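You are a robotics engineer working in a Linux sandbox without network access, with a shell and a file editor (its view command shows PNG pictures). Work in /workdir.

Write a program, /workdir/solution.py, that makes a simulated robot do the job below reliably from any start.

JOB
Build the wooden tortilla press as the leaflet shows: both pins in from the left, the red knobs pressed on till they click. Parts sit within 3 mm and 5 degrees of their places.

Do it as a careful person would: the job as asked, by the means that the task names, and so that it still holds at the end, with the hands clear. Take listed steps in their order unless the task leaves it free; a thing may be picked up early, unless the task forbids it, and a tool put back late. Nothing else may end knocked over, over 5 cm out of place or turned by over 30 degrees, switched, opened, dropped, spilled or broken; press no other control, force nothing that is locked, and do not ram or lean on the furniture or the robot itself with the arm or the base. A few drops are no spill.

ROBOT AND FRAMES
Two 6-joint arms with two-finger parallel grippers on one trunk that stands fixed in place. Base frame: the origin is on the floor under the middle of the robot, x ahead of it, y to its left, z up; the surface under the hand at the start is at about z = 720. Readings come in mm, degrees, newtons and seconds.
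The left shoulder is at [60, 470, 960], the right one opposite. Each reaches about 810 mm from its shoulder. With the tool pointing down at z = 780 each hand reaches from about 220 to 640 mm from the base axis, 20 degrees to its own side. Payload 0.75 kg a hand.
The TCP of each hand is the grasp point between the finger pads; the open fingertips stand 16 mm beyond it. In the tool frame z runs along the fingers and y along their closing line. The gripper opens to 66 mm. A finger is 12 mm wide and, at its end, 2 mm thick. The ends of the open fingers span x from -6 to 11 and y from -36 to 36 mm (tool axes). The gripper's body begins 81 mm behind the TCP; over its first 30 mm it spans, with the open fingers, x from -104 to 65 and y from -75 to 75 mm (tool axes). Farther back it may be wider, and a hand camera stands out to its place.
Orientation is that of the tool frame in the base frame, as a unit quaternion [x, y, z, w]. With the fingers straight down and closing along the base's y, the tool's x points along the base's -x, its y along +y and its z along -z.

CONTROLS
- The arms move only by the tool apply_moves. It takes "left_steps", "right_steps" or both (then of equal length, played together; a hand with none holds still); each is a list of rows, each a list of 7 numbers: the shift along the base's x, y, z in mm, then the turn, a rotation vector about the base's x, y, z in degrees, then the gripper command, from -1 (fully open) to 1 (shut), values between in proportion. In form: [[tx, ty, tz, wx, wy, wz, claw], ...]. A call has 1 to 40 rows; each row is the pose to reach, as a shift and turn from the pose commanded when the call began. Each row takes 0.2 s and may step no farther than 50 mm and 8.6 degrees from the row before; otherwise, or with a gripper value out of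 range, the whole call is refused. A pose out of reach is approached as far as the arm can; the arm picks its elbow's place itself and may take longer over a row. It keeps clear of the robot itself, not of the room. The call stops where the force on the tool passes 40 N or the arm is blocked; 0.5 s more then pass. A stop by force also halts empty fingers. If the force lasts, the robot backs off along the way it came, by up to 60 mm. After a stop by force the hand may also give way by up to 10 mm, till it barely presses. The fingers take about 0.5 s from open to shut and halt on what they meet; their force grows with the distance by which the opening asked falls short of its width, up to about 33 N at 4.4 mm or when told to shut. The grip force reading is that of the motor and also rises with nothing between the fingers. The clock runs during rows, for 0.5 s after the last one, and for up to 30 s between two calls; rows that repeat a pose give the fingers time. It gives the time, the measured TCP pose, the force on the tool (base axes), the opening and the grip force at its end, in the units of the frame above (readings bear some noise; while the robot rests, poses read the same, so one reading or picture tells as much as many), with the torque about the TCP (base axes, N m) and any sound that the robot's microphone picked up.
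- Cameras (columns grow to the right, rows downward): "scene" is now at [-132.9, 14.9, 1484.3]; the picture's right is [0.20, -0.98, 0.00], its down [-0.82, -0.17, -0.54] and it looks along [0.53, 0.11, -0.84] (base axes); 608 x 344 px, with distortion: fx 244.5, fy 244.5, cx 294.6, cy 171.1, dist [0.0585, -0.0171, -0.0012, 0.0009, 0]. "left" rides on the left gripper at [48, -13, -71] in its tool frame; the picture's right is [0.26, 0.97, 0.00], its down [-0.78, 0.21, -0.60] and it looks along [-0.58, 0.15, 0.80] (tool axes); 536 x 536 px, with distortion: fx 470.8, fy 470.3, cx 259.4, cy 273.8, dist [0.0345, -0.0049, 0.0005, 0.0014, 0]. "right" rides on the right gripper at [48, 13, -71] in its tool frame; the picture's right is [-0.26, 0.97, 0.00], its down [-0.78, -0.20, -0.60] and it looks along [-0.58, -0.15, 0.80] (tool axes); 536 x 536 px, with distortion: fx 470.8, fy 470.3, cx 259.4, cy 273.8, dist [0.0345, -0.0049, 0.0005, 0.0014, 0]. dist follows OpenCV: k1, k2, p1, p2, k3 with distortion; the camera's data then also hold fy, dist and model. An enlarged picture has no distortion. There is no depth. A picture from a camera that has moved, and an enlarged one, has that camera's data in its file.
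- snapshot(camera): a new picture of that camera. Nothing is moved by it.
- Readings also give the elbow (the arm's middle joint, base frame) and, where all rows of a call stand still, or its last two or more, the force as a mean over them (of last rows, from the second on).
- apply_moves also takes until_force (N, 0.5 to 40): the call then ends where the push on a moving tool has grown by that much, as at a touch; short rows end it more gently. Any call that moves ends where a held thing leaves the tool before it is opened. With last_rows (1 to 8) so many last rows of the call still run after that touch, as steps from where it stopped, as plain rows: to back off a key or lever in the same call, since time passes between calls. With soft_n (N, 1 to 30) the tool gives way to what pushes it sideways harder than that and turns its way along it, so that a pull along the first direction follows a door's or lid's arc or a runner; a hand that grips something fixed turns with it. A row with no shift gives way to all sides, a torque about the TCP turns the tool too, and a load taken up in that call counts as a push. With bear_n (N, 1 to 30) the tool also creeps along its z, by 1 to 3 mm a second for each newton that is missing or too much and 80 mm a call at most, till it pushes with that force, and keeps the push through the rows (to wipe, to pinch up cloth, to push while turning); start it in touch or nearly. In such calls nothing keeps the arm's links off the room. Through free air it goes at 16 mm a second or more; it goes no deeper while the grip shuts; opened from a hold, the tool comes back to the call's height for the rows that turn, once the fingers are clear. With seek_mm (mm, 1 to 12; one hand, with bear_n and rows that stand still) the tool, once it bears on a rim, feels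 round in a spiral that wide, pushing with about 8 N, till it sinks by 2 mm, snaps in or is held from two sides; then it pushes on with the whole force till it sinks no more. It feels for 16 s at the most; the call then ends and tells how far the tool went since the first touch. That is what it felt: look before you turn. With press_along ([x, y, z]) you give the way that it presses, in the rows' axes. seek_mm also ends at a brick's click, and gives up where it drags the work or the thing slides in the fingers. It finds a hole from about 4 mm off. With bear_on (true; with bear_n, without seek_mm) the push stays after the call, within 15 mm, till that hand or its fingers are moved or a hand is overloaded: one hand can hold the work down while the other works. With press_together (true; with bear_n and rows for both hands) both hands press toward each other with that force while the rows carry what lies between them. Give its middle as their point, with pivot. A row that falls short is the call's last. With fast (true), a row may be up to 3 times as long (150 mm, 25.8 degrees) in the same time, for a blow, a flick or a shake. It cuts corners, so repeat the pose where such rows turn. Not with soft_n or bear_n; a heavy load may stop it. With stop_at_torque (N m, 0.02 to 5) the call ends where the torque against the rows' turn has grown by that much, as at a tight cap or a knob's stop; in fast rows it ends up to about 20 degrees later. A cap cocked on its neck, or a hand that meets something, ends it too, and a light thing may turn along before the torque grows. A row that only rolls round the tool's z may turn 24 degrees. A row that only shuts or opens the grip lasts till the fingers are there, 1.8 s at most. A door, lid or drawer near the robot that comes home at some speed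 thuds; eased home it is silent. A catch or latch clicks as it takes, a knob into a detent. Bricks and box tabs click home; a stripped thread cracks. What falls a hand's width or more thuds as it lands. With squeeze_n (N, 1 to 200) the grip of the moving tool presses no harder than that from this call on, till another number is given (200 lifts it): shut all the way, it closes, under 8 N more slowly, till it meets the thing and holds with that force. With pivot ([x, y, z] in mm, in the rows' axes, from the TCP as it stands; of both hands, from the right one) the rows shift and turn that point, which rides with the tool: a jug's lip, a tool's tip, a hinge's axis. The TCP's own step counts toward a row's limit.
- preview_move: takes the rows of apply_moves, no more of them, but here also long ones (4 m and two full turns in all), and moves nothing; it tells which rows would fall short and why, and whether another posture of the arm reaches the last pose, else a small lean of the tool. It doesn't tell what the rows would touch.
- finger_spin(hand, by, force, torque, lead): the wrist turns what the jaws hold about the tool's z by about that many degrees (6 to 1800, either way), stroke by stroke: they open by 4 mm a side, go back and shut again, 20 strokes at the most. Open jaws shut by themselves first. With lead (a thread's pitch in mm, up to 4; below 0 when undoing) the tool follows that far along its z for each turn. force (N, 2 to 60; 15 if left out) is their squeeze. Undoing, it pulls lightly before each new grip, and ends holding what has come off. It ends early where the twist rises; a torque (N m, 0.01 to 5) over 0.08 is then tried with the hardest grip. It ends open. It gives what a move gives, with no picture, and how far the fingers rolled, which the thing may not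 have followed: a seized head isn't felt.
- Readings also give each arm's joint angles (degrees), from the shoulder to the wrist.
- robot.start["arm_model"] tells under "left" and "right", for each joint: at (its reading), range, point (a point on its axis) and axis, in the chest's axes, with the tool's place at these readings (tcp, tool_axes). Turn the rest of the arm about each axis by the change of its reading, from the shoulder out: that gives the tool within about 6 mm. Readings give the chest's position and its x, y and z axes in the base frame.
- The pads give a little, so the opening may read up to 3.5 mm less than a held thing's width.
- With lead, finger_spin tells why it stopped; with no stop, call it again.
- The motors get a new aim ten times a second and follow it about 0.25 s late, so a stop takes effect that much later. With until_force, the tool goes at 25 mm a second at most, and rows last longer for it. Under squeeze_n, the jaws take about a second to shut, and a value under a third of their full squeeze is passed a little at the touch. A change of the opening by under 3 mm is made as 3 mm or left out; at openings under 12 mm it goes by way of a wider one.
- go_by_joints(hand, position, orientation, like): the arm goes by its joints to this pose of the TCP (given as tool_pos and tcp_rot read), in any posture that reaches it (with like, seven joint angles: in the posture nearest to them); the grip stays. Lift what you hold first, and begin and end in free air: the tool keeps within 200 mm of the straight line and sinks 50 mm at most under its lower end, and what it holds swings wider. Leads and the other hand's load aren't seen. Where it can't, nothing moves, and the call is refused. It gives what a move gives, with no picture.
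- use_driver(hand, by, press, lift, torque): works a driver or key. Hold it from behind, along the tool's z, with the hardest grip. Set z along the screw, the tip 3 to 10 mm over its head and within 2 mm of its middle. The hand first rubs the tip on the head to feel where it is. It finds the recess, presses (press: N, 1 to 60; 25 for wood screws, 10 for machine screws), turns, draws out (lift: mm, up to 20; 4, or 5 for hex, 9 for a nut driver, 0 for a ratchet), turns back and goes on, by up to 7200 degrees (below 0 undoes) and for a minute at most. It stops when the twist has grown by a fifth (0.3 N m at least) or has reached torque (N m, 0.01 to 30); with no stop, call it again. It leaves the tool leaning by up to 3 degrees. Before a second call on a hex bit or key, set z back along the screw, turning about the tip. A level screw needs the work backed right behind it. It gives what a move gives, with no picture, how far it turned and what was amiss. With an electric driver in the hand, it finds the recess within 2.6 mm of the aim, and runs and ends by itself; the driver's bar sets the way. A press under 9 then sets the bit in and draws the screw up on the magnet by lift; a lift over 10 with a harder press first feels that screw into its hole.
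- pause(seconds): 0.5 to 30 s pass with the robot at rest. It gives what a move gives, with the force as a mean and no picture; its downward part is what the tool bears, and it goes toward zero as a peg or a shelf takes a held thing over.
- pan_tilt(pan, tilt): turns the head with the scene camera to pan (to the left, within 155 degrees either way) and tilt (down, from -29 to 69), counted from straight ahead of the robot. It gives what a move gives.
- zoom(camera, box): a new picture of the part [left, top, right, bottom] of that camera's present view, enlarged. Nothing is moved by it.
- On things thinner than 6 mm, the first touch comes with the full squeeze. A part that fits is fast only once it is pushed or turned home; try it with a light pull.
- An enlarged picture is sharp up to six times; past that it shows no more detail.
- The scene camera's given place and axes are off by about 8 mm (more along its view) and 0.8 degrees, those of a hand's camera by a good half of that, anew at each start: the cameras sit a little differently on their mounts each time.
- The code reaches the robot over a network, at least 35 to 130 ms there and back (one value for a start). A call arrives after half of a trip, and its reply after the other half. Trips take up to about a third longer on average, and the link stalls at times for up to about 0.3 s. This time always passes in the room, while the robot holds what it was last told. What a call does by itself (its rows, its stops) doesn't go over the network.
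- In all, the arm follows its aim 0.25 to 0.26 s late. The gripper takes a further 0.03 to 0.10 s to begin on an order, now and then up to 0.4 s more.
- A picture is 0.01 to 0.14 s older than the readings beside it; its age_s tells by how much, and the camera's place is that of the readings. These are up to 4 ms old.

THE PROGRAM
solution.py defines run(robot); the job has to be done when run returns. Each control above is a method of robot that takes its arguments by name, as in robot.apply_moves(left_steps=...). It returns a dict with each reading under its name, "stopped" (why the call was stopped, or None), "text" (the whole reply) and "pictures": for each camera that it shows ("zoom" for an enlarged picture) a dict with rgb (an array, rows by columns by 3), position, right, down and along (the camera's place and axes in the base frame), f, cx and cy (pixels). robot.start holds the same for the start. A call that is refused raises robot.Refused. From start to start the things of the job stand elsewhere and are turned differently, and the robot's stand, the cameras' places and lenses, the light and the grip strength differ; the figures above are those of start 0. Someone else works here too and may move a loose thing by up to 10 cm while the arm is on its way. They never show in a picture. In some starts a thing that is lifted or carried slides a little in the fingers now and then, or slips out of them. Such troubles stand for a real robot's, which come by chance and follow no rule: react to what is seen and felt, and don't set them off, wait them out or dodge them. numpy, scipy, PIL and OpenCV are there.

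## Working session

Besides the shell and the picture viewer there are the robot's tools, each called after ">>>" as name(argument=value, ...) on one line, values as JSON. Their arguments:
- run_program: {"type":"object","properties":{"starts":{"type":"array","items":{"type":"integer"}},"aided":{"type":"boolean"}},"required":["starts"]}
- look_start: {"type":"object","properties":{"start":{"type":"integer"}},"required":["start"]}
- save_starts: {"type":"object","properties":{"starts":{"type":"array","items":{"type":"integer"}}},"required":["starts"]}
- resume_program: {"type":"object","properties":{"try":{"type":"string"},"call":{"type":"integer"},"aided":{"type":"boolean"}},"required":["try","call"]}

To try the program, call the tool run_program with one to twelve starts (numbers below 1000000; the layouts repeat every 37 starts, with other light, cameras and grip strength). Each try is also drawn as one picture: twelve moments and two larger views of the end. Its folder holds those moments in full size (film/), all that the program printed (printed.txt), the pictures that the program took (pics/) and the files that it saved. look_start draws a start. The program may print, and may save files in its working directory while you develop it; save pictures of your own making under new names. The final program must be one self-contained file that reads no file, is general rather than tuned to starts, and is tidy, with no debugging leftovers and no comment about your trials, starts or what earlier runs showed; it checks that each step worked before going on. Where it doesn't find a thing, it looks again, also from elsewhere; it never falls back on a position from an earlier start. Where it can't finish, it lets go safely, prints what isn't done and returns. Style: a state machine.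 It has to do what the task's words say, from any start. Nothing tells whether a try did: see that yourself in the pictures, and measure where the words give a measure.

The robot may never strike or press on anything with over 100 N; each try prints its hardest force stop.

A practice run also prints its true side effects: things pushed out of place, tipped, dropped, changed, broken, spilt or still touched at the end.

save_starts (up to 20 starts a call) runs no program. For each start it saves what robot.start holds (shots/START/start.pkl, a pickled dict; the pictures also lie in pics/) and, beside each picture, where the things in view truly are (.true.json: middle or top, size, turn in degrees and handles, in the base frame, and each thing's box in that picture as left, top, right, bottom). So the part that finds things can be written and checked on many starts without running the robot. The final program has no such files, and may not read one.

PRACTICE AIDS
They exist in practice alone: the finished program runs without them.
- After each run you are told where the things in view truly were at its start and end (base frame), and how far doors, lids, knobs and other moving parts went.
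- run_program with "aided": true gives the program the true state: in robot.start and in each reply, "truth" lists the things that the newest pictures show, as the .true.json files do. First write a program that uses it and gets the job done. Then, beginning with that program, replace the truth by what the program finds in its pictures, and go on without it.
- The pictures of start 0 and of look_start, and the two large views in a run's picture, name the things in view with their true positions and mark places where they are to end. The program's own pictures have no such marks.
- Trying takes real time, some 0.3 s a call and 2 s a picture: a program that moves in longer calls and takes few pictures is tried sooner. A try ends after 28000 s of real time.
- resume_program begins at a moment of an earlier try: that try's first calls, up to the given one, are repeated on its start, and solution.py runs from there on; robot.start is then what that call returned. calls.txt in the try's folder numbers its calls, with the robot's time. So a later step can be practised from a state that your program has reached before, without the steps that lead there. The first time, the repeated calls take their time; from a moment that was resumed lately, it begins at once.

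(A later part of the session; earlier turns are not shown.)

```bash
cd /workdir; ls; ls src dev runs | head -120; wc -l src/*.py; python3 dev/undef.py 2>&1 | tail -20
```

```text
R.pkl
R2.pkl
R3.pkl
__pycache__
dev
m.png
m0.png
m1.png
m2.png
m3.png
mont.py
pics
runs
shots
solution.py
src
start0
t1.py
t2.py
t3.py
tab.py
dev:
a1.py
a2.py
ba.py
build.sh
cfg.py
crops.py
e1.py
e2.py
e3.py
e4.py
ed.py
f1.py
f2.pkl
f2.py
f3.pkl
f3.py
fake.py
fnd.py
fresh.sh
k1.py
kin.py
lg.py
meas.py
mv.py
off.py
p1.py
p2.py
pl1.py
pl2.py
pl3.py
pl4.py
plot.py
q1.py
q2.py
q3.py
relook.py
res.sh
ret.py
rp.py
s.sh
s12.py
s13.py
shape.py
show.sh
sol.py
t10.py
t_bar.py
t_col.py
t_conv.py
t_conv2.py
t_cred.py
t_find.py
t_find2.py
t_hand.py
t_inn.py
t_lift.py
t_lp.py
t_mount.py
t_p2.py
t_pick.py
t_pin.py
t_ret.py
t_ret2.py
t_sh.py
t_slant.py
t_slide.py
t_stop.py
t_watch.py
t_x.py
tc.py
tc2.py
undef.py
x1.py
x2.py
x3.py
x4.py

runs:
002_start1
003_start1
004_start1
005_start1
006_start12
007_start2
008_start1
009_start1
010_start1
011_start1
012_start1
013_start1
014_start1
015_start1
016_start1
017_start1
018_start1
019_start1
020_start1
021_start1
022_start1
023_start1
024_start1
025_start1
026_start2
026_start3
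027_start0
027_start10
027_start11
027_start12
027_start2
027_start3
027_start4
027_start5
027_start6
027_start7
027_start8
027_start9
028_start10
028_start5
029_start0
   148 src/a_geometry.py
   241 src/b_shapes.py
   348 src/c_vision.py
    86 src/d_search.py
   456 src/e_robot.py
   233 src/f_bench.py
   183 src/g_grasps.py
   778 src/h_job.py
    64 src/z_dev.py
  2537 total
unused local xx in outlines
unused local xy in outlines
unused local yy in outlines
unused local pixels in tinted
unused local steer in circling
unused local across in circling
unused local claw in rows
unused local k in send
unused local first in send
unused local poses in move
unused local tilt in guesses
unused local deviations in genexpr
unused local width in grasps
unused local cost in grasps
unused local variants in legs
unused local before in shove
unused local pieces in post_watcher
used once: ['knuckles']
attr? self STIFFNESS 1018
```

```bash
cd /workdir; cat src/h_job.py
```

```text
# ------------------------------------------------------------------------------------------------ the leaflet

class Mating(NamedTuple):
    """How a kind of part goes to its seat, in the base's axes."""
    hand: str  # the arm that usually does it
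    way: np.ndarray  # the direction in which the part goes home
    nose: np.ndarray  # the point of the part that has to be right
    gates: list  # offsets from the seat, in free air, at which the part is lined up
    stages: list  # distances from the seat, in touch, at which the progress is checked
    stride: float = 6  # the longest push, which also limits the force where the part sticks
    slack: float = 1.5  # how far short of its seat the part may be let go


MATINGS = {"block": Mating("left", -Z, -TENON * Z, [36 * Z, 18 * Z], [8, 0]),
           "post": Mating("left", -Z, -TENON * Z, [36 * Z, 18 * Z], [8, 0]),
           "lid": Mating("right", -Z, LID_HOLE, [12 * X + 97 * Z, 50 * Z], [36, 17, 5, 0]),
           "bar": Mating("left", -Z, 0 * Z, [32 * Z, 13 * Z], [3, 0]),
           "lever": Mating("right", -Z, LEVER_HOLE, [58 * Z, 38 * Z], [18, 5, 0]),
           "pin": Mating("left", -Y, -PIN_LENGTH * Y, [125 * Y, 103 * Y], [80, 52, 19, 0], 9.5, 6),
           "knob": Mating("right", Y, 0 * Y, [-33 * Y, -15 * Y], [5])}
# These parts lie flat on what is under them, and nothing but their pin fixes them lengthwise.
SLIDING = ("lid", "lever")
# They have hardly any play between their uprights, so they go in on a slant. For each: the angle, the middle of its
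# underside between the uprights, and how far it is from its seat when that is level with their tops.
SLANTS = {"lid": (12, LID_HOLE - 10.6 * Z, 26.6), "lever": (18, LEVER_HOLE - 12 * Z, 28.0)}
# How far a seated part may give when it is touched: blocks and posts rock in their mortises.
PLAY = {**dict.fromkeys(("block", "post"), spread((0.15, 0.15, 0.25), (1.0, 0.6, 0.5))),
        **dict.fromkeys(SLIDING, spread((0.4, 0.3, 0.02), (0.02, 0.02, 0.2))),
        "bar": spread(0.12, 0.2), "knob": spread(0.12, 0.25)}
# The point of a part that later parts have to meet.
MEETINGS = {"block": BLOCK_HOLE, "post": POST_HOLE, "lid": np.array([-25.0, 0, 38]), "lever": LEVER_HOLE, "pin": -PIN_LENGTH * Y}


class Step(NamedTuple):
    """A step of the leaflet: where the part's origin belongs in the base's axes, and the steps whose parts guide it."""
    name: str
    kind: str
    place: tuple
    guides: tuple = ()


STEPS = [RIGHT_BLOCK := Step("right hinge block", "block", (100, -31.5, 0)),
         LEFT_BLOCK := Step("left hinge block", "block", (100, 31.5, 0)),
         RIGHT_POST := Step("right lever post", "post", (-100, -27.5, 0)),
         LEFT_POST := Step("left lever post", "post", (-100, 27.5, 0)),
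         LID := Step("lid", "lid", (15.8, 0, 0), (RIGHT_BLOCK, LEFT_BLOCK)),
         HINGE_PIN := Step("hinge pin", "pin", (100, 42.5, 28.2), (LEFT_BLOCK, LID, RIGHT_BLOCK)),
         Step("hinge knob", "knob", (100, -44.7, 28.2), (HINGE_PIN,)),
         Step("pressure bar", "bar", (-9.3, 0, 45.2), (LID,)),
         LEVER := Step("lever", "lever", (1, 0, 64.2), (RIGHT_POST, LEFT_POST)),
         LEVER_PIN := Step("lever pin", "pin", (-100, 42.5, 64.5), (LEFT_POST, LEVER, RIGHT_POST)),
         Step("lever knob", "knob", (-100, -44.7, 64.5), (LEVER_PIN,))]


# ------------------------------------------------------------------------------------------------ the job

DRAWN_EDGE = 255.0  # the base's near edge comes this far toward the robot
TRACK = (-185, -150, -112, -90, -70, -55, -45, -38, -33, -28, -22, -17, -10, -4, 0.3)  # the base's stops on its way back
ATTEMPTS = 8
# Where on the table, in the board's axes, a missing part is searched for, and how far forward and inward the camera looks.
REGIONS = [(20, 330, 10), (0, -220, 10), (-200, 170, 0), (-200, -170, 0), (-60, 0, 20), (-190, 400, 0), (-190, -400, 0)]
SIGHTS = [(0.45, 0.35), (0.15, 0.7), (0.7, 0.1)]


class State(enum.Enum):
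    SURVEY = enum.auto()
    DRAW_BASE = enum.auto()
    NEXT_STEP = enum.auto()
    PICK = enum.auto()
    SET_ASIDE = enum.auto()
    MATE = enum.auto()
    PUSH_HOME = enum.auto()
    RETURN_BASE = enum.auto()
    LET_GO = enum.auto()
    REPORT = enum.auto()
    DONE = enum.auto()


class Job:
    """The state machine. Each state is a method that does its work, checks it, and names the next state."""

    def __init__(self, robot):
        self.rig = Rig(robot)
        self.bench, self.belief = Bench(self.rig), self.rig.belief
        self.base = self.bench.base
        self.state, self.step, self.arm = State.SURVEY, STEPS[0], self.rig.left
        self.placed, self.clicked, self.attempts = {}, set(), {}
        self.eyes, self.exits, self.missed = [], {}, set()

    def run(self):
        # For each state: its work, the state to go on with after trouble, and the one to go on with when it is given up.
        table = {State.SURVEY: (self.survey, State.SURVEY, State.REPORT),
                 State.DRAW_BASE: (self.draw_base, State.DRAW_BASE, State.RETURN_BASE),
                 State.NEXT_STEP: (self.next_step, State.NEXT_STEP, State.LET_GO),
                 State.PICK: (self.pick, State.NEXT_STEP, State.LET_GO),
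                 State.SET_ASIDE: (self.set_aside, State.NEXT_STEP, State.LET_GO),
                 State.MATE: (self.mate, State.NEXT_STEP, State.LET_GO),
                 State.PUSH_HOME: (self.push_home, State.NEXT_STEP, State.LET_GO),
                 State.LET_GO: (self.let_go, State.LET_GO, State.RETURN_BASE),
                 State.RETURN_BASE: (self.return_base, State.RETURN_BASE, State.REPORT),
                 State.REPORT: (self.report, State.REPORT, State.DONE)}
        while self.state is not State.DONE:
            work, retry, give_up = table[self.state]
            key = (self.state, self.step)
            self.attempts[key] = self.attempts.get(key, 0) + 1
            if self.attempts[key] > ATTEMPTS * {State.NEXT_STEP: 3, State.RETURN_BASE: 3}.get(self.state, 1):
                self.state = give_up
                continue
            try:
                self.state = work()
            except Exception as trouble:
                print(f"{self.state.name.lower()} ({self.step.name}): {trouble}")
                self.state = retry
            self.withdraw()

    # ---------------------------------------------------------------- looking

    def look(self, at, arms=None, width=260):
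        """Looks at a spot with the head and with the hands. Gives the views and the share of each body's edges found."""
        views = [self.rig.shoot(arm, at, width) for arm in (None, *(self.eyes if arms is None else arms))]
        return views, self.bench.fit(views)

    def loosen_press(self, moved):
        self.belief.loosen(self.base, moved * spread((1, 1, 0.15), (0.1, 0.2, 0.4)))
        for step, part in self.placed.items():
            if step.kind == "pin":
                self.thread(step, part, 0, 0.4 * moved)
            else:
                self.belief.loosen(part, moved * PLAY[part.kind])

    def look_at_base(self, at, moved):
        """Looks at a spot of the press, which may have been moved by some millimetres, or by more if the views do not fit."""
        self.loosen_press(moved)
        saved = self.belief.save()
        views, shares = self.look(at, width=300)
        for _ in range(2):
            if shares.get(self.base, 1) < 0.85:
                self.loosen_press(1.5)
                shares = self.bench.fit(views)
        if shares.get(self.base, 1) < 0.7:
            self.belief.restore(saved)
            shares = self.bench.find_base(views)
        for part in self.placed.values():
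            if shares.get(part, 1) < 0.45:
                self.belief.loosen(part, spread(1.5, 1.5))
        return views, shares

    def watch(self, moved):
        """Looks at the part in the working hand and at what lies round it. Tells whether it is still held as it was."""
        arm, part = self.arm, self.arm.held
        self.check_hold(arm)
        before = part.local
        self.belief.loosen(part, (0.4 + moved) * spread((0.5, 0.1, 0.5), (0.15, 0.8, 0.15)), arm.pose)
        views, shares = self.look_at_base(carry(part.pose, MATINGS[part.kind].nose), moved)
        threaded = part.kind == "pin" and apart(part.pose, self.seat(self.step))[0] < 75
        if shares.get(part, 0) < 0.85 and not threaded and not self.bench.find_in_hand(arm, views, shares):
            raise Trouble(f"the {part.kind} is not to be seen in the hand")
        distance, angle = mismatch(part.kind, before, part.local)
        return distance < 6 and angle < 7

    def check_hold(self, arm):
        if arm.held and abs(arm.gap + 1.5 - arm.grasp.width) > 4.5:
            part, arm.held = arm.held, None
            self.belief.put(part, self.bench.board, part.pose, spread(1, 1))
            part.known = False
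            raise Trouble(f"the {part.kind} has slipped from the fingers")

    def search(self, parts, centre, radius, sights):
        """Looks at a region from one side after another, till the parts are found."""
        arm = self.rig.left if centre[1] > self.bench.board.at[1] else self.rig.right
        self.rig.park(self.rig.other(arm))
        for forward_share, inward_share in sights:
            if (T := self.rig.vantage(arm, centre, (forward_share, -inward_share * arm.side, -1), 380)) is None:
                continue
            self.rig.travel(arm, T)
            views, _ = self.look(centre, [arm], 350)
            self.find(parts, views, centre, radius)
            if all(part.known for part in parts):
                return

    def find(self, parts, views, centre, radius):
        for part in parts:
            part.known = part.known or self.bench.find_in_stock(part, views)
        for part in parts:
            part.known = part.known or self.bench.find_in_stock(part, views) or self.bench.find(part, views, centre, radius)

    def follow_up(self, views, shares, wanted):
        """Searches for loose parts that are not where they were. Tells whether all is as it was."""
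        same = True
        for part in self.bench.parts:
            amiss = shares.get(part, 0) < 0.65 if part is wanted else shares.get(part, 1) < 0.25
            if amiss and part.root is self.rig.room and part not in self.placed.values():
                before = part.pose
                distance, angle = mismatch(part.kind, before, part.pose) if self.bench.find_again(part, views) else (np.inf, 0)
                same = same and distance < 4 and angle < 5
        return same

    def locate(self):
        """The parts that could serve the present step.

        A part that has gone missing is searched for where it was, so that no hand runs into it; if the step needs it, all over.
        """
        parts = [part for part in self.bench.parts if part.kind == self.step.kind and part not in self.placed.values()]
        mating, seat, board = MATINGS[self.step.kind], self.seat(self.step), self.bench.board.pose
        for part in self.bench.parts:
            if not part.known and part in parts and mismatch(part.kind, part.pose, seat)[0] < length(mating.gates[0]) + 30:
                views, _ = self.look_at_base(seat[:3, 3], 1)
                guesses = [(seat @ pose(-depth * mating.way), spread(3, 3), seat) for depth in range(0, int(length(mating.gates[-1])), 8)]
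                self.bench.choose(part, views, guesses, self.base, 0.45)
            if part.known:
                self.missed.discard(part)
            elif part in parts or part not in self.missed:
                self.missed.add(part)
                self.search([part], np.r_[part.middle[:2], board[2, 3] + 10], 170, SIGHTS)
        for centre in carry(board, REGIONS):
            if not any(part.known for part in parts):
                self.search(parts[:1], centre, 170, SIGHTS[:2])
        near = [part for part in parts if part.known and mismatch(part.kind, part.pose, seat)[0] < 30]
        return near or [part for part in parts if part.known]

    # ---------------------------------------------------------------- seats

    def seat(self, step, guides=None):
        """The pose that a step's part should have, given where the parts that guide it truly are."""
        offset, guides = np.zeros(3), guides or step.guides
        for guide in guides:
            offset += (carry(self.placed[guide].local, MEETINGS[guide.kind]) - MEETINGS[guide.kind] - guide.place) / len(guides)
        return self.base.pose @ pose(step.place + offset * (1, step.kind != "pin", 1))

    def misfit(self, step, part):
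        """How far a part is short of its seat, how far its nose is beside it, and by how much the part is turned."""
        mating, seat = MATINGS[step.kind], self.seat(step)
        points = np.array([SHAPES[step.kind].middle, mating.nose])
        middle, nose = points - carry(inv(seat) @ part.pose, points)
        return middle @ mating.way, length(np.cross(nose, mating.way)), mismatch(part.kind, part.pose, seat)[1]

    def sits(self, step, tolerance):
        short, aside, angle = self.misfit(step, self.placed[step])
        if step.kind == "knob":
            return step in self.clicked
        return abs(short) < tolerance and (step.kind == "pin" or (aside < tolerance and angle < 4.5))

    def thread(self, step, pin, on, doubt):
        """Notes that a pin lies in its holes and has gone further by `on`, which adds to the doubt about its depth."""
        T = self.seat(step) @ pose((self.misfit(step, pin)[0] - on) * Y - 0.5 * Z)
        doubt = np.sqrt(doubt**2 + self.belief.doubt(pin, self.base, pin.at)[1, 1])
        self.belief.put(pin, self.base, T, spread((0.5, doubt, 0.4), 0.4), T @ pose(-42.5 * Y))

    def berth(self):
        """Where the hand needs room to hold the step's part: at its seat, but a pin's head meets a leaning upright sooner."""
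        if self.step.kind != "pin":
            return self.seat(self.step)
        guide = self.step.guides[0]
        lean = carry(self.placed[guide].local, MEETINGS[guide.kind] + 15 * Z)[1] - guide.place[1]
        return self.seat(self.step) @ pose(max(lean, 0) * Y)

    def gates(self):
        return [self.base.pose[:3, :3] @ gate for gate in MATINGS[self.step.kind].gates]

    def way(self, kind):
        return self.base.pose[:3, :3] @ MATINGS[kind].way

    # ---------------------------------------------------------------- getting clear

    def withdraw(self, *arms):
        """Takes hands out of tight places by the ways noted for them, opening those that hold nothing."""
        for arm in arms or list(self.exits):
            opening, poses = self.exits.pop(arm, (None, []))
            try:
                self.check_hold(arm)
            except Trouble as trouble:
                print(trouble)
            try:
                if opening and not arm.held and arm.opening < opening - 1:
                    self.rig.grip(arm, opening)
                if poses:
                    self.rig.follow(arm, *poses, step=8)
            except (Trouble, self.rig.robot.Refused) as trouble:
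< truncated lines 281-498 >
...)[2] or planner.staged(hold, [])[2]
        if rest is None:
            raise Trouble(f"there is no place to set the {part.kind} down")
        rig.park(rig.other(arm))
        self.eyes, spot = [arm], inv(self.bench.board.pose) @ rest.part
        rig.travel(arm, shifted(rest.tool, LIFTS[0]))
        for height in (LIFTS[0], 10 * Z):
            rig.settle(arm, shifted(self.bench.board.pose @ spot, height) @ inv(part.local), tolerance=1.5)
            self.watch(0)
        self.exits[arm] = (rest.opening, [shifted(arm.pose, 30 * Z)])
        rig.press({arm: (shifted(self.bench.board.pose @ spot, -3 * Z) @ inv(part.local), FINGERTIP, -Z)}, 0, 2)
        self.release(rest, part, self.bench.board)
        return State.NEXT_STEP

    def mate(self):
        """Carries the held part to its seat, lines it up, presses it in by stages and lets go."""
        rig, step, arm, part = self.rig, self.step, self.arm, self.arm.held
        mating, self.eyes = MATINGS[step.kind], [arm]
        rig.park(rig.other(arm))
        self.watch(0)
        stance = Planner(rig, self.bench, part).stance(arm, self.held_grasp(), self.berth(), self.gates(), least=0.2)
        if stance is None:
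            return State.SET_ASIDE
        self.take(part, inv(self.berth()) @ stance.tool)

        def goal(offset):
            """The tool's pose, the nose and the way. A pin is steered by the hole that it has to enter next."""
            ahead = step.guides[np.digitize(offset[1], (79, 51))] if step.kind == "pin" else None
            T = self.seat(step, ahead and [ahead]) @ pose(offset) @ inv(part.local)
            return T, carry(part.local, mating.nose), self.way(step.kind)

        if step.kind == "knob":
            self.touch_pin(step.guides[0])
        if step.kind == "pin":
            self.back_upright(step, stance)
        if step.kind in SLIDING:
            self.post_watcher(stance)
        rig.travel(arm, goal(mating.gates[0])[0])
        for gate in mating.gates:
            for _ in range(4):
                T, nose, way = goal(gate)
                rig.settle(arm, T, nose, 2.5 if gate is mating.gates[0] else 1.0, way)
                self.exits[arm] = (stance.opening, [goal(mating.gates[0])[0]])
                if not self.watch(0):
                    return State.MATE
                if apart(T, goal(gate)[0])[0] < (8 if gate is mating.gates[0] else 2.0):
                    break
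        T, nose, way = goal(mating.gates[-1])
        rig.settle(arm, T, nose, 0.6, way)
        rig.heard = ""
        for depth in mating.stages:
            self.exits[arm] = (stance.opening, [goal(gate)[0] for gate in mating.gates[::-1]])
            if step.kind in SLANTS and depth < SLANTS[step.kind][2] < self.misfit(step, part)[0]:
                self.edge_in()
            self.insert(goal, depth)
            if depth and step.kind in SLIDING:
                rig.settle(arm, *goal(depth * Z)[:2], 0.6, way if depth > 25 else self.way("pin"), free=False)
        if step.kind == "knob":
            self.snap_knob(part, lambda: goal(0 * Z))
        if step.kind in SLIDING:
            self.trim(stance)
        if step.kind == "pin":
            self.thread(step, part, 0, 1)
        self.placed[step] = part
        self.release(stance, part, self.placed[step.guides[0]] if step.kind == "knob" else self.base)
        if step.kind == "knob":
            self.push_pin(step.guides[0])
        return State.NEXT_STEP

    def edge_in(self):
        """Dips one lower edge of the held part between the uprights, leans on the one beside it, and sinks as it rolls level."""
        rig, arm, part = self.rig, self.arm, self.arm.held
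        angle, pivot, height = SLANTS[part.kind]

        def goal(aside, up, slant=angle):
            T = pose(pivot + (0, aside * arm.side, height + up), -slant * arm.side * X) @ pose(-pivot)
            return self.seat(self.step) @ T @ inv(part.local), carry(part.local, pivot)

        rig.follow(arm, goal(-3, 10)[0], step=8)
        rig.settle(arm, *goal(-3, 10), free=False)
        if not self.watch(0.3):
            raise Trouble(f"the {part.kind} has shifted in the fingers")
        for aside, up in ((-3, -0.5), (2.5, -0.5), (2, -4.5)):
            rig.settle(arm, *goal(aside, up), 0.8, free=False)
        rig.move({arm: arm.line(goal(1, -10, 0)[0], step=5)}, {arm: ()})

    def insert(self, goal, depth):
        """Presses the held part on to a stage. Where it sticks, it is eased back, lined up again and rubbed round."""
        rig, arm, mating = self.rig, self.arm, MATINGS[self.step.kind]
        for radius in (0, 0, 2, 3.5):
            if radius:
                _, nose, way = goal(0 * Z)
                rig.move({arm: arm.circling(nose, way, radius)}, {arm: (nose, 4 * way)})
            short = self.misfit(self.step, arm.held)[0]
            for stop in np.linspace(short, depth, 2 + int(max(short - depth, 0) / mating.stride))[1:]:
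                if rig.press({arm: goal(-stop * mating.way)}, 1, 4) > 3:
                    break
            if not self.watch(1):
                raise Trouble(f"the {self.step.kind} has shifted in the fingers")
            short = self.misfit(self.step, arm.held)[0]
            if short < depth + (2.5 if depth else mating.slack):
                return
            T, nose, way = goal(-(short + 1.5) * mating.way)
            rig.move({arm: arm.correction(T, nose, 0.6)}, {arm: (nose, 0 * Z)})
        raise Trouble(f"the {self.step.kind} does not go in")

    def trim(self, stance):
        """Lets the part lie, looks whether its hole lines up, and slides it along with a fresh pinch till it does."""
        rig, arm, part = self.rig, self.arm, self.arm.held
        offset, grasp, arm.held = inv(self.seat(self.step)) @ part.pose, inv(part.local), None
        for _ in range(4):
            flat = self.seat(self.step) @ pose(offset[:3, 3] * (1, 1, 0), turn_of(offset) * Z)
            self.belief.put(part, self.base, flat, spread((2, 1, 0.15), (0.1, 0.1, 0.8)))
            rig.grip(arm, stance.opening)
            self.look_at_base(carry(part.pose, MATINGS[part.kind].nose), 0.5)
            offset = inv(self.seat(self.step)) @ part.pose
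            if abs(offset[0, 3]) < 0.8 and abs(part.local[1, 3]) < 1.8:
                return
            rig.settle(arm, shifted(part.pose @ grasp, 1.5 * Z))
            rig.grip(arm, 0)
            aside = (inv(self.base.pose) @ arm.pose @ inv(grasp))[1, 3]
            rig.settle(arm, shifted(arm.pose, -self.base.pose[:3, :3] @ (offset[0, 3], aside, 0)), tolerance=0.4, free=False)
            offset[:2, 3] = 0
        self.belief.loosen(part, spread((2, 1, 0), (0, 0, 0.8)))

    def post_watcher(self, stance):
        """The working hand hides the lid or lever as it goes in, so the other hand's camera watches from the side."""
        arm, other, part = self.arm, self.rig.other(self.arm), self.arm.held
        pieces = [*hand_pieces(arm.name, stance.opening), (part.kind, part.local)]
        swept = [(kind, shifted(stance.tool, gate) @ T) for gate in (0 * Z, *self.gates()) for kind, T in pieces]
        spot = carry(self.seat(self.step), 0.6 * MATINGS[part.kind].nose + 12 * Z)
        if other.held:
            return
        other.opening = WIDE_OPEN
        for distance in (270, 330, 400):
            if (T := self.rig.vantage(other, spot, (0.1, -other.side, -0.6), distance, swept)) is not None:
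                self.rig.travel(other, T)
                self.eyes = [arm, other]
                return

    def back_upright(self, step, stance):
        """Sets the right fingers against the top of the block or post that a pin enters last, so that it cannot tip."""
        upright = self.placed[step.guides[-1]]
        point = MEETINGS[upright.kind] + (0, SHAPES[upright.kind].skin[:, 1].min(), 10)
        left_hand = [(kind, stance.tool @ T) for kind, T in hand_pieces("left", stance.opening)]
        self.set_fingers(upright, {self.rig.right: point}, -self.way("pin"), keep_off=left_hand)
        self.loosen_press(1)
        self.eyes = [self.arm]

    def touch_pin(self, step):
        """Sets the left fingers on a pin's head and pushes the pin home; they stay there."""
        self.set_fingers(self.placed[step], {self.rig.left: PIN_HEAD * Y}, self.way("pin"))
        self.push_pin(step)

    def push_pin(self, step):
        """Pushes a pin home with the left fingers, which are on its head."""
        pin, way, arm = self.placed[step], self.way("pin"), self.rig.left
        for _ in range(8):
            short = max(self.misfit(step, pin)[0], 0)
            made = self.shove({arm: min(short + 1.2, 15) * way}, way, 5)[arm] @ way
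            self.thread(step, pin, min(made, short), 1 + abs(made) / 3)
            self.look_at_base(pin.at, 1.5)
            if self.misfit(step, pin)[0] < 1.3:
                return
        raise Trouble("the pin does not go home")

    def snap_knob(self, knob, goal):
        """Presses knob and pin together, harder and harder, till the knob is heard to take."""
        rig, left, right = self.rig, self.rig.left, self.rig.right
        pin, backing, way = self.placed[self.step.guides[0]], left.q, self.way("knob")
        for force in (4, 9, 14, 18, 22, 26, 30, 34):
            T, nose, _ = goal()
            done = rig.move({right: right.correction(T, nose, 3), left: [backing]}, {right: (nose, force * way), left: (FINGERTIP, -force * way)})
            if "snap" in rig.heard or "click" in rig.heard:
                self.clicked.add(self.step)
                self.belief.put(knob, pin, self.seat(self.step), spread(0.3, 0.4))
                self.placed[self.step], right.held = knob, None
            if self.step in self.clicked or not done:
                break
        rig.move({right: [right.q], left: [left.q]}, {right: (), left: ()})
        self.thread(self.step.guides[0], pin, 0, 1.5)

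    def push_home(self):
        """Pushes a pin, or a knob on its pin, the rest of the way with shut fingers."""
        step, part, right = self.step, self.placed[self.step], self.rig.right
        self.rig.park(right)
        self.touch_pin(step if step.kind == "pin" else step.guides[0])
        if step.kind == "knob" and step not in self.clicked:
            self.rig.heard = ""
            self.set_fingers(part, {right: -KNOB_LENGTH * Y}, self.way("knob"))
            T = shifted(right.pose, self.misfit(step, part)[0] * self.way("knob"))
            self.belief.loosen(part, spread((0.3, 3, 0.3), 1))
            self.snap_knob(part, lambda: (T, FINGERTIP, None))
            self.withdraw(right)
            self.look_at_base(part.at, 1)
            self.push_pin(step.guides[0])
        return State.NEXT_STEP

    def let_go(self):
        """The job cannot be finished: what the hands hold is set down."""
        self.arm = next((arm for arm in self.rig.arms if arm.held), None)
        if self.arm is None:
            return State.RETURN_BASE
        self.set_aside()
        return State.LET_GO

    def return_base(self):
        """Slides the base home with two fingertips on its near face, and nudges it sideways where a bracket is in its way."""
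        rig, bench = self.rig, self.bench
        self.eyes = []
        rig.park(*rig.arms)
        self.look_at_board()
        if bench.base_is_home:
            return State.REPORT
        if hitch := bench.hitch():
            return self.nudge_base(*hitch)
        # The near edge lies on the table at first. When the base tips on to the board, the fingers have to be set anew.
        edge = bench.base_ends[0, 2]
        low, height = (True, 8) if edge < -3 else (False, 21)
        points = {arm: np.array([-120, 78 * arm.side, height - edge - BASE_THICKNESS]) for arm in rig.arms}
        self.set_fingers(self.base, points, X, (-bench.along - 110 * low) * X)
        self.eyes = []
        for stop in TRACK:
            if stop < min(bench.along + 2.5, 0):
                continue
            self.slide_base(points, height, stop)
            if low and stop > -130:
                break
            self.look_at_board()
            if bench.along < stop - 3 or bench.hitch():
                break
        self.belief.loosen(self.base, spread((1, 1, 2), (0.5, 1, 0.5)))
        return State.RETURN_BASE

    def look_at_board(self):
        """The board is not fixed, and a push on the base may move it."""
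        self.belief.loosen(self.bench.board, spread((1.3, 1.3, 0), (0, 0, 0.2)))
        self.look_at_base(self.base.at, 0.3)

    def slide_base(self, points, height, stop):
        """Pushes the base on to a stop of its track and steers it toward its course, with the fingertips at a height."""
        bench, board = self.bench, self.bench.board
        most, ends = 0.45 * max(stop - bench.along, 0), bench.base_ends[:, 1]
        near, far = ends + (bench.course(stop) - ends).clip(-most, most)
        course = pose((stop, (near + far) / 2, 0), (far - near) / 240 / DEGREE * Z) @ pose(-stop * X)
        target = shifted(board.pose @ course @ resting_base(min(stop, -2)), max(stop + 2, 0) * X)
        moves = {arm: carry(target, point) - carry(self.base.pose, point) for arm, point in points.items()}
        for arm, move in moves.items():
            move[2] = board.at[2] + height - carry(arm.pose, FINGERTIP)[2]
        lacking = np.mean([moves[arm] - made for arm, made in self.shove(moves, X, 7).items()], axis=0)
        self.belief.put(self.base, board, shifted(target, -lacking[0] * X), spread((2.5, 2.5, 2), (0.5, 1.5, 1)))

    def nudge_base(self, end, aim):
        """Pushes the base's near (0) or far (1) end sideways to a place, as long as it gives way."""
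        side = np.sign(self.bench.base_ends[end, 1] - aim)
        arm, way = self.rig.left if side > 0 else self.rig.right, -side * Y
        self.set_fingers(self.base, {arm: ((-60, 55)[end], 85 * side, -13)}, way)
        errors = [np.inf, np.inf]
        while 0.45 < (error := (self.bench.base_ends[end, 1] - aim) * side) < errors[-2] - 0.3:
            errors.append(error)
            made = self.shove({arm: min(0.65 * error, 5) * way}, way, 9)[arm] @ way
            self.belief.loosen(self.base, spread((0.5, 0.5 + abs(made) / 2, 1.5), (0.5, 0.7, 0.2 + abs(made) / 4)))
            self.look_at_board()
        return State.RETURN_BASE

    def report(self):
        """Takes the hands clear, has a last look, and says what is not done."""
        self.rig.park(*self.rig.arms)
        for part in self.placed.values():
            self.belief.loosen(part, spread(0.4, 0.4))
        self.eyes = []
        self.look_at_base(self.base.at, 0.5)
        undone = [step.name for step in STEPS if step not in self.placed or not self.sits(step, 3.0)]
        if not self.bench.base_is_home:
            undone.append("base back in its brackets")
        print("Not done: " + ", ".join(undone) if undone else "The tortilla press is built.")
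        return State.DONE


def run(robot):
    Job(robot).run()
```

```bash
cd /workdir; sed -n 278,502p src/h_job.py
```

```text
                if poses:
                    self.rig.follow(arm, *poses, step=8)
            except (Trouble, self.rig.robot.Refused) as trouble:
                print(f"drawing back: {trouble}")

    def release(self, stance, part, parent):
        """Lets go of a part and draws back. Unless its place has been noted for sure, it is looked for where it was let go."""
        arm, doubtful = stance.arm, part.parent is stance.arm.tool
        back = standoff(part.kind, inv(part.pose) @ arm.pose)
        if doubtful:
            self.belief.put(part, parent, part.pose, spread(1.0, 1.5), pose(part.middle))
        arm.held, self.exits[arm] = None, (stance.opening, [arm.pose @ pose(-back * Z)])
        self.withdraw(arm)
        views, shares = self.look_at_base(part.middle, 0.5)
        nearby = [(part.pose, spread(4, 5), pose(part.middle))]
        if doubtful and self.bench.merit(part, views, shares) < 0.35 and not self.bench.choose(part, views, nearby, parent, 0.35):
            part.known, self.placed = False, {step: other for step, other in self.placed.items() if other is not part}
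            raise Trouble(f"the {part.kind} is not where it was let go")

    def set_fingers(self, body, points, way, ahead=0 * X, keep_off=()):
        """Sets shut fingers on a body, ready to push along `way`; `points` gives each arm's point in the body's axes.

        Two hands keep to their own sides of a screen thought between them.
        """
        relative, spot = {}, carry(body.pose, list(points.values())).mean(axis=0)
        for arm, point in points.items():
            screen = [("screen", pose(spot, (90 - 90 * arm.side) * Z))] * (len(points) - 1)
            T = touching(self.rig, arm, body, carry(body.pose, point), way, ahead, [*keep_off, *screen])
            relative[arm], arm.opening = inv(body.pose) @ T, 0
            self.rig.travel(arm, shifted(T, 45 * Z - 7 * way))
            self.eyes = [*dict.fromkeys([*self.eyes, arm])]
        self.look_at_base(spot, 0.3)
        for arm in points:
            T = body.pose @ relative[arm]
            self.note_exit(arm, T, way)
            self.rig.follow(arm, shifted(T, -6 * way), step=8)
            self.rig.settle(arm, shifted(T, -5 * way), way=way)
        self.look_at_base(spot, 0.3)
        self.rig.press({arm: (body.pose @ relative[arm], FINGERTIP, way) for arm in points}, 0, 1)

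    def note_exit(self, arm, T, way):
        self.exits[arm] = (None, [shifted(T, -6 * way), shifted(T, 45 * Z - 7 * way)])

    def shove(self, moves, way, most):
        """Pushes on with the fingers that are set, each by its shift. Gives the shifts that were made."""
        before = {arm: carry(arm.pose, FINGERTIP) for arm in moves}
        self.rig.press({arm: (shifted(arm.pose, by), FINGERTIP, way) for arm, by in moves.items()}, most / 3, most, 0.5)
        for arm in moves:
            self.note_exit(arm, arm.pose, way)
        return {arm: carry(arm.pose, FINGERTIP) - before[arm] for arm in moves}

    # ---------------------------------------------------------------- the states

    def survey(self):
        """Finds the board and the parts, and how the cameras sit on the hands."""
        rig, bench = self.rig, self.bench
        attempt = self.attempts[self.state, self.step] - 1
        rig.anchor()
        rig.move({arm: arm.swing(arm.q, inverse(arm.side, PARK[arm.name])) for arm in rig.arms})
        rig.turn_head((0, 10, -10)[attempt % 3], 52 - 3 * (attempt // 3))
        if self.look(bench.board.at, [], 650)[1].get(bench.board, 0) < 0.4:
            raise Trouble("the board is not to be seen")
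        views = [rig.shoot(None, carry(bench.board.pose, (0, -230, 10)), 330)]
        for arm in rig.arms:
            sight = (0.5 - 0.15 * (attempt % 3), -(0.4 - 0.2 * (attempt % 2)) * arm.side, -1)
            T = rig.vantage(arm, carry(bench.board.pose, (-20, (160 - 10 * attempt) * arm.side, 10)), sight, 360)
            rig.travel(arm, T if T is not None else PARK[arm.name])
        for arm in rig.arms:
            views.append(rig.shoot(arm))
            arm.sighted = arm.sighted or rig.fit_camera_mount(arm, views[-1])
            if not arm.sighted:
                raise Trouble(f"the {arm.name} camera does not show its fingers well")
        saved = self.belief.save()
        found = self.belief.fit(views, bench.things + rig.left.fingers + rig.right.fingers, (1.3, 0.5, 0.2))
        if min(found.get((view, self.base), (0, 0))[1] for view in views[1:]) < 0.8:
            self.belief.restore(saved)
            raise Trouble("the hands' pictures do not match the board")
        for side, centre in ((-1, (0, -230, 10)), (1, (20, 340, 20))):
            parts = [part for part in bench.parts if SIDES[MATINGS[part.kind].hand] == side]
            for part in parts:
                part.known = part.known or (side < 0 and bench.find_in_stock(part, views))
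            if not all(part.known for part in parts):
                self.search(parts, carry(bench.board.pose, centre), 185, SIGHTS)
        return State.DRAW_BASE

    def draw_base(self):
        """Pinches the wall between a near mortise and the base's edge, lifts it over the brackets and draws it near."""
        rig, bench, board = self.rig, self.bench, self.bench.board
        goal = DRAWN_EDGE + 120 - board.at[0]
        if bench.along < goal + 15:
            return State.NEXT_STEP
        options = []
        for arm, lean in itertools.product(rig.arms, (0, 4, 8, 12, 17)):
            wall, rotation = np.array([-113.75, (28 - lean / 6) * arm.side, -9.5]), pointing(-90 * arm.side, lean)
            grasp = shifted(rotation, wall - carry(rotation, FINGERTIP))
            options.append((arm.strain(self.base.pose @ grasp) + lean / 12, arm, wall, grasp))
        _, arm, wall, grasp = min(options, key=lambda option: option[0])
        rig.park(rig.other(arm))
        self.eyes, arm.opening = [arm], 21.5
        rig.travel(arm, self.base.pose @ shifted(grasp, 45 * Z))
        for height in (45, 16):
            rig.settle(arm, self.base.pose @ shifted(grasp, height * Z), tolerance=1.5)
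            self.look_at_base(carry(self.base.pose, wall), 0)
        rig.settle(arm, self.base.pose @ shifted(grasp, 13 * Z), tolerance=0.7, way=Z)
        self.exits[arm] = (21.5, [shifted(arm.pose, 25 * Z)])
        if rig.press({arm: (self.base.pose @ grasp, FINGERTIP, -Z)}, 0, 2) > 3:
            raise Trouble("the finger does not go into the mortise")
        rig.grip(arm, 0)
        if not 8 < arm.gap < 16:
            raise Trouble("the fingers have missed the base")
        level, poses = board.at[2] + BRACKET_HEIGHT + BASE_THICKNESS + wall[2], []
        for along in np.linspace(min(bench.along, -2), goal, 12):
            spot = carry(board.pose @ resting_base(along), wall)
            height = max(spot[2] + np.interp(along, (-112, 0), (1, 5)), level)
            poses.append(pose(np.r_[spot[:2], height], np.interp(along, (-112, 0), (1.5, 3)) * Y) @ shifted(grasp, -wall))
        try:
            start = carry(arm.pose, FINGERTIP)
            lifted = shifted(poses[0], start + (carry(poses[0], FINGERTIP) - start) * Z + X - carry(poses[0], FINGERTIP))
            if rig.press({arm: (lifted, FINGERTIP, Z)}, 4, 16, 2) > 4:
                spot = start
            else:
                rig.move({arm: arm.line(*poses[1:], step=7)}, {arm: (FINGERTIP, 3 * Z - 2 * X)})
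                spot = carry(board.pose @ resting_base(carry(inv(board.pose) @ arm.pose, FINGERTIP)[0] + 116), wall)
            rig.press({arm: (shifted(arm.pose, (spot - carry(arm.pose, FINGERTIP)) * Z), FINGERTIP, -Z)}, -2, 1, 2)
        finally:
            self.exits[arm] = (21.5, [shifted(arm.pose, 14 * Z), shifted(arm.pose, (10, 0, 50))])
            tip = carry(inv(board.pose) @ arm.pose, FINGERTIP)
            T = shifted(board.pose @ resting_base(tip[0] + 116), (tip[1] - wall[1]) * Y)
            self.belief.put(self.base, board, T, spread((3, 3, 1), (0.5, 1, 2)))
        self.withdraw()
        self.look_at_base(self.base.at, 0)
        return State.DRAW_BASE

    def next_step(self):
        """Goes through the leaflet to the first step that is not done. The latest part must suit the one to come."""
        self.eyes = []
        for step in STEPS:
            self.step = step
            if step not in self.placed:
                self.arm = next((arm for arm in self.rig.arms if arm.held and arm.held.kind == step.kind), None)
                return State.MATE if self.arm else State.PICK
            latest = step == list(self.placed)[-1]
            if not self.sits(step, 2.8):
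                if step.kind == "pin" or (step.kind == "knob" and self.misfit(step, self.placed[step])[1] < 6):
                    return State.PUSH_HOME
                if latest:
                    del self.placed[step]
                    return State.NEXT_STEP
        return State.RETURN_BASE

    def plan(self, parts):
        """The part to take and the stance in which to take it: straight to its seat if that is easy, else by a rest."""
        mating, options = MATINGS[self.step.kind], []
        usual = [arm for arm in self.rig.arms if arm.name == mating.hand and not arm.held]
        for arms in (usual, [arm for arm in self.rig.arms if not arm.held]):
            for part in parts:
                planner = Planner(self.rig, self.bench, part)
                stocked = any(length(part.at - carry(self.bench.board.pose, place)) < 5 for place in STOCK[part.kind])
                fixed = part.parent is self.base or (stocked and part.kind in ("block", "post", "pin", "knob"))
                picks = planner.stances(arms, part.pose, LIFTS, SKEWS[:1] if fixed else SKEWS, least=0.6)
                places = planner.stances(arms, self.berth(), self.gates())
                options.append((*planner.direct(picks, places, mating.nose, self.way(part.kind)), part))
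                if arms is not usual:
                    cost, pick, _ = planner.staged(picks.values(), places.values())
                    options.append((cost + 3, pick, part))
            cost, stance, part = min(options, key=lambda option: option[0])
            if cost < 12:
                break
        if cost == np.inf:
            for part in parts:
                part.known = False
            raise Trouble(f"no grasp suits the {self.step.kind}")
        return part, stance

    def pick(self):
        """Takes the step's part and lifts it."""
        rig, parts = self.rig, self.locate()
        if not parts:
            raise Trouble(f"no {self.step.kind} is to be found")
        part, stance = self.plan(parts)
        planned, arm = part.pose, stance.arm
        relative = inv(planned) @ stance.tool
        back = pose(-standoff(part.kind, relative) * Z)
        rig.park(rig.other(arm))
        self.arm, self.eyes, arm.opening = arm, [arm], stance.opening
        rig.travel(arm, stance.tool @ back)
        self.belief.loosen(part, spread((0.7, 0.7, 0.1), (0.1, 0.1, 1)), pose(part.middle))
        views, shares = self.look(part.middle, width=300)
        if not self.follow_up(views, shares, part) or mismatch(part.kind, planned, part.pose)[0] > 8:
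            return State.PICK
        T = part.pose @ relative
        self.exits[arm] = (stance.opening, [T @ back])
        rig.settle(arm, T @ back, tolerance=1.5, way=T[:3, 2])
        rig.follow(arm, T @ pose(-3 * Z), step=7)
        rig.settle(arm, T)
        rig.grip(arm, 0)
        if abs(arm.gap + 1.5 - stance.grasp.width) > 4.5:
            raise Trouble(f"the fingers have missed the {part.kind}")
        self.take(part, stance.grasp.pose)
        arm.grasp = stance.grasp
        arm.unsettle(1)
        self.exits[arm] = (stance.opening, [shifted(arm.pose, lift) for lift in LIFTS[::-1]])
        self.withdraw()
        return State.MATE if arm.held else State.NEXT_STEP

    def take(self, part, grasp):
        """Notes that the working hand holds a part, with the tool at about this pose in the part's axes."""
        arm = self.arm
        self.belief.put(part, arm.tool, arm.pose @ inv(grasp), spread((1.8, 0.3, 1.8), (0.7, 2.5, 0.7)), arm.pose @ pose(8 * Z))
        arm.held = part

    def held_grasp(self):
        return Grasp(inv(self.arm.held.local), self.arm.grasp.width)

    def set_aside(self):
        """Sets the held part down on the table, in a pose from which a better grasp can be had."""
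        rig, arm, part = self.rig, self.arm, self.arm.held
        planner = Planner(rig, self.bench, part)
        places = planner.stances(rig.arms, self.berth(), self.gates()) if part.kind == self.step.kind else {}
        hold = [Stance(0.0, arm, self.held_grasp(), part.pose, arm.pose, 0.0)]
        rest = planner.staged(hold, places.values())[2] or planner.staged(hold, [])[2]
        if rest is None:
            raise Trouble(f"there is no place to set the {part.kind} down")
        rig.park(rig.other(arm))
        self.eyes, spot = [arm], inv(self.bench.board.pose) @ rest.part
```

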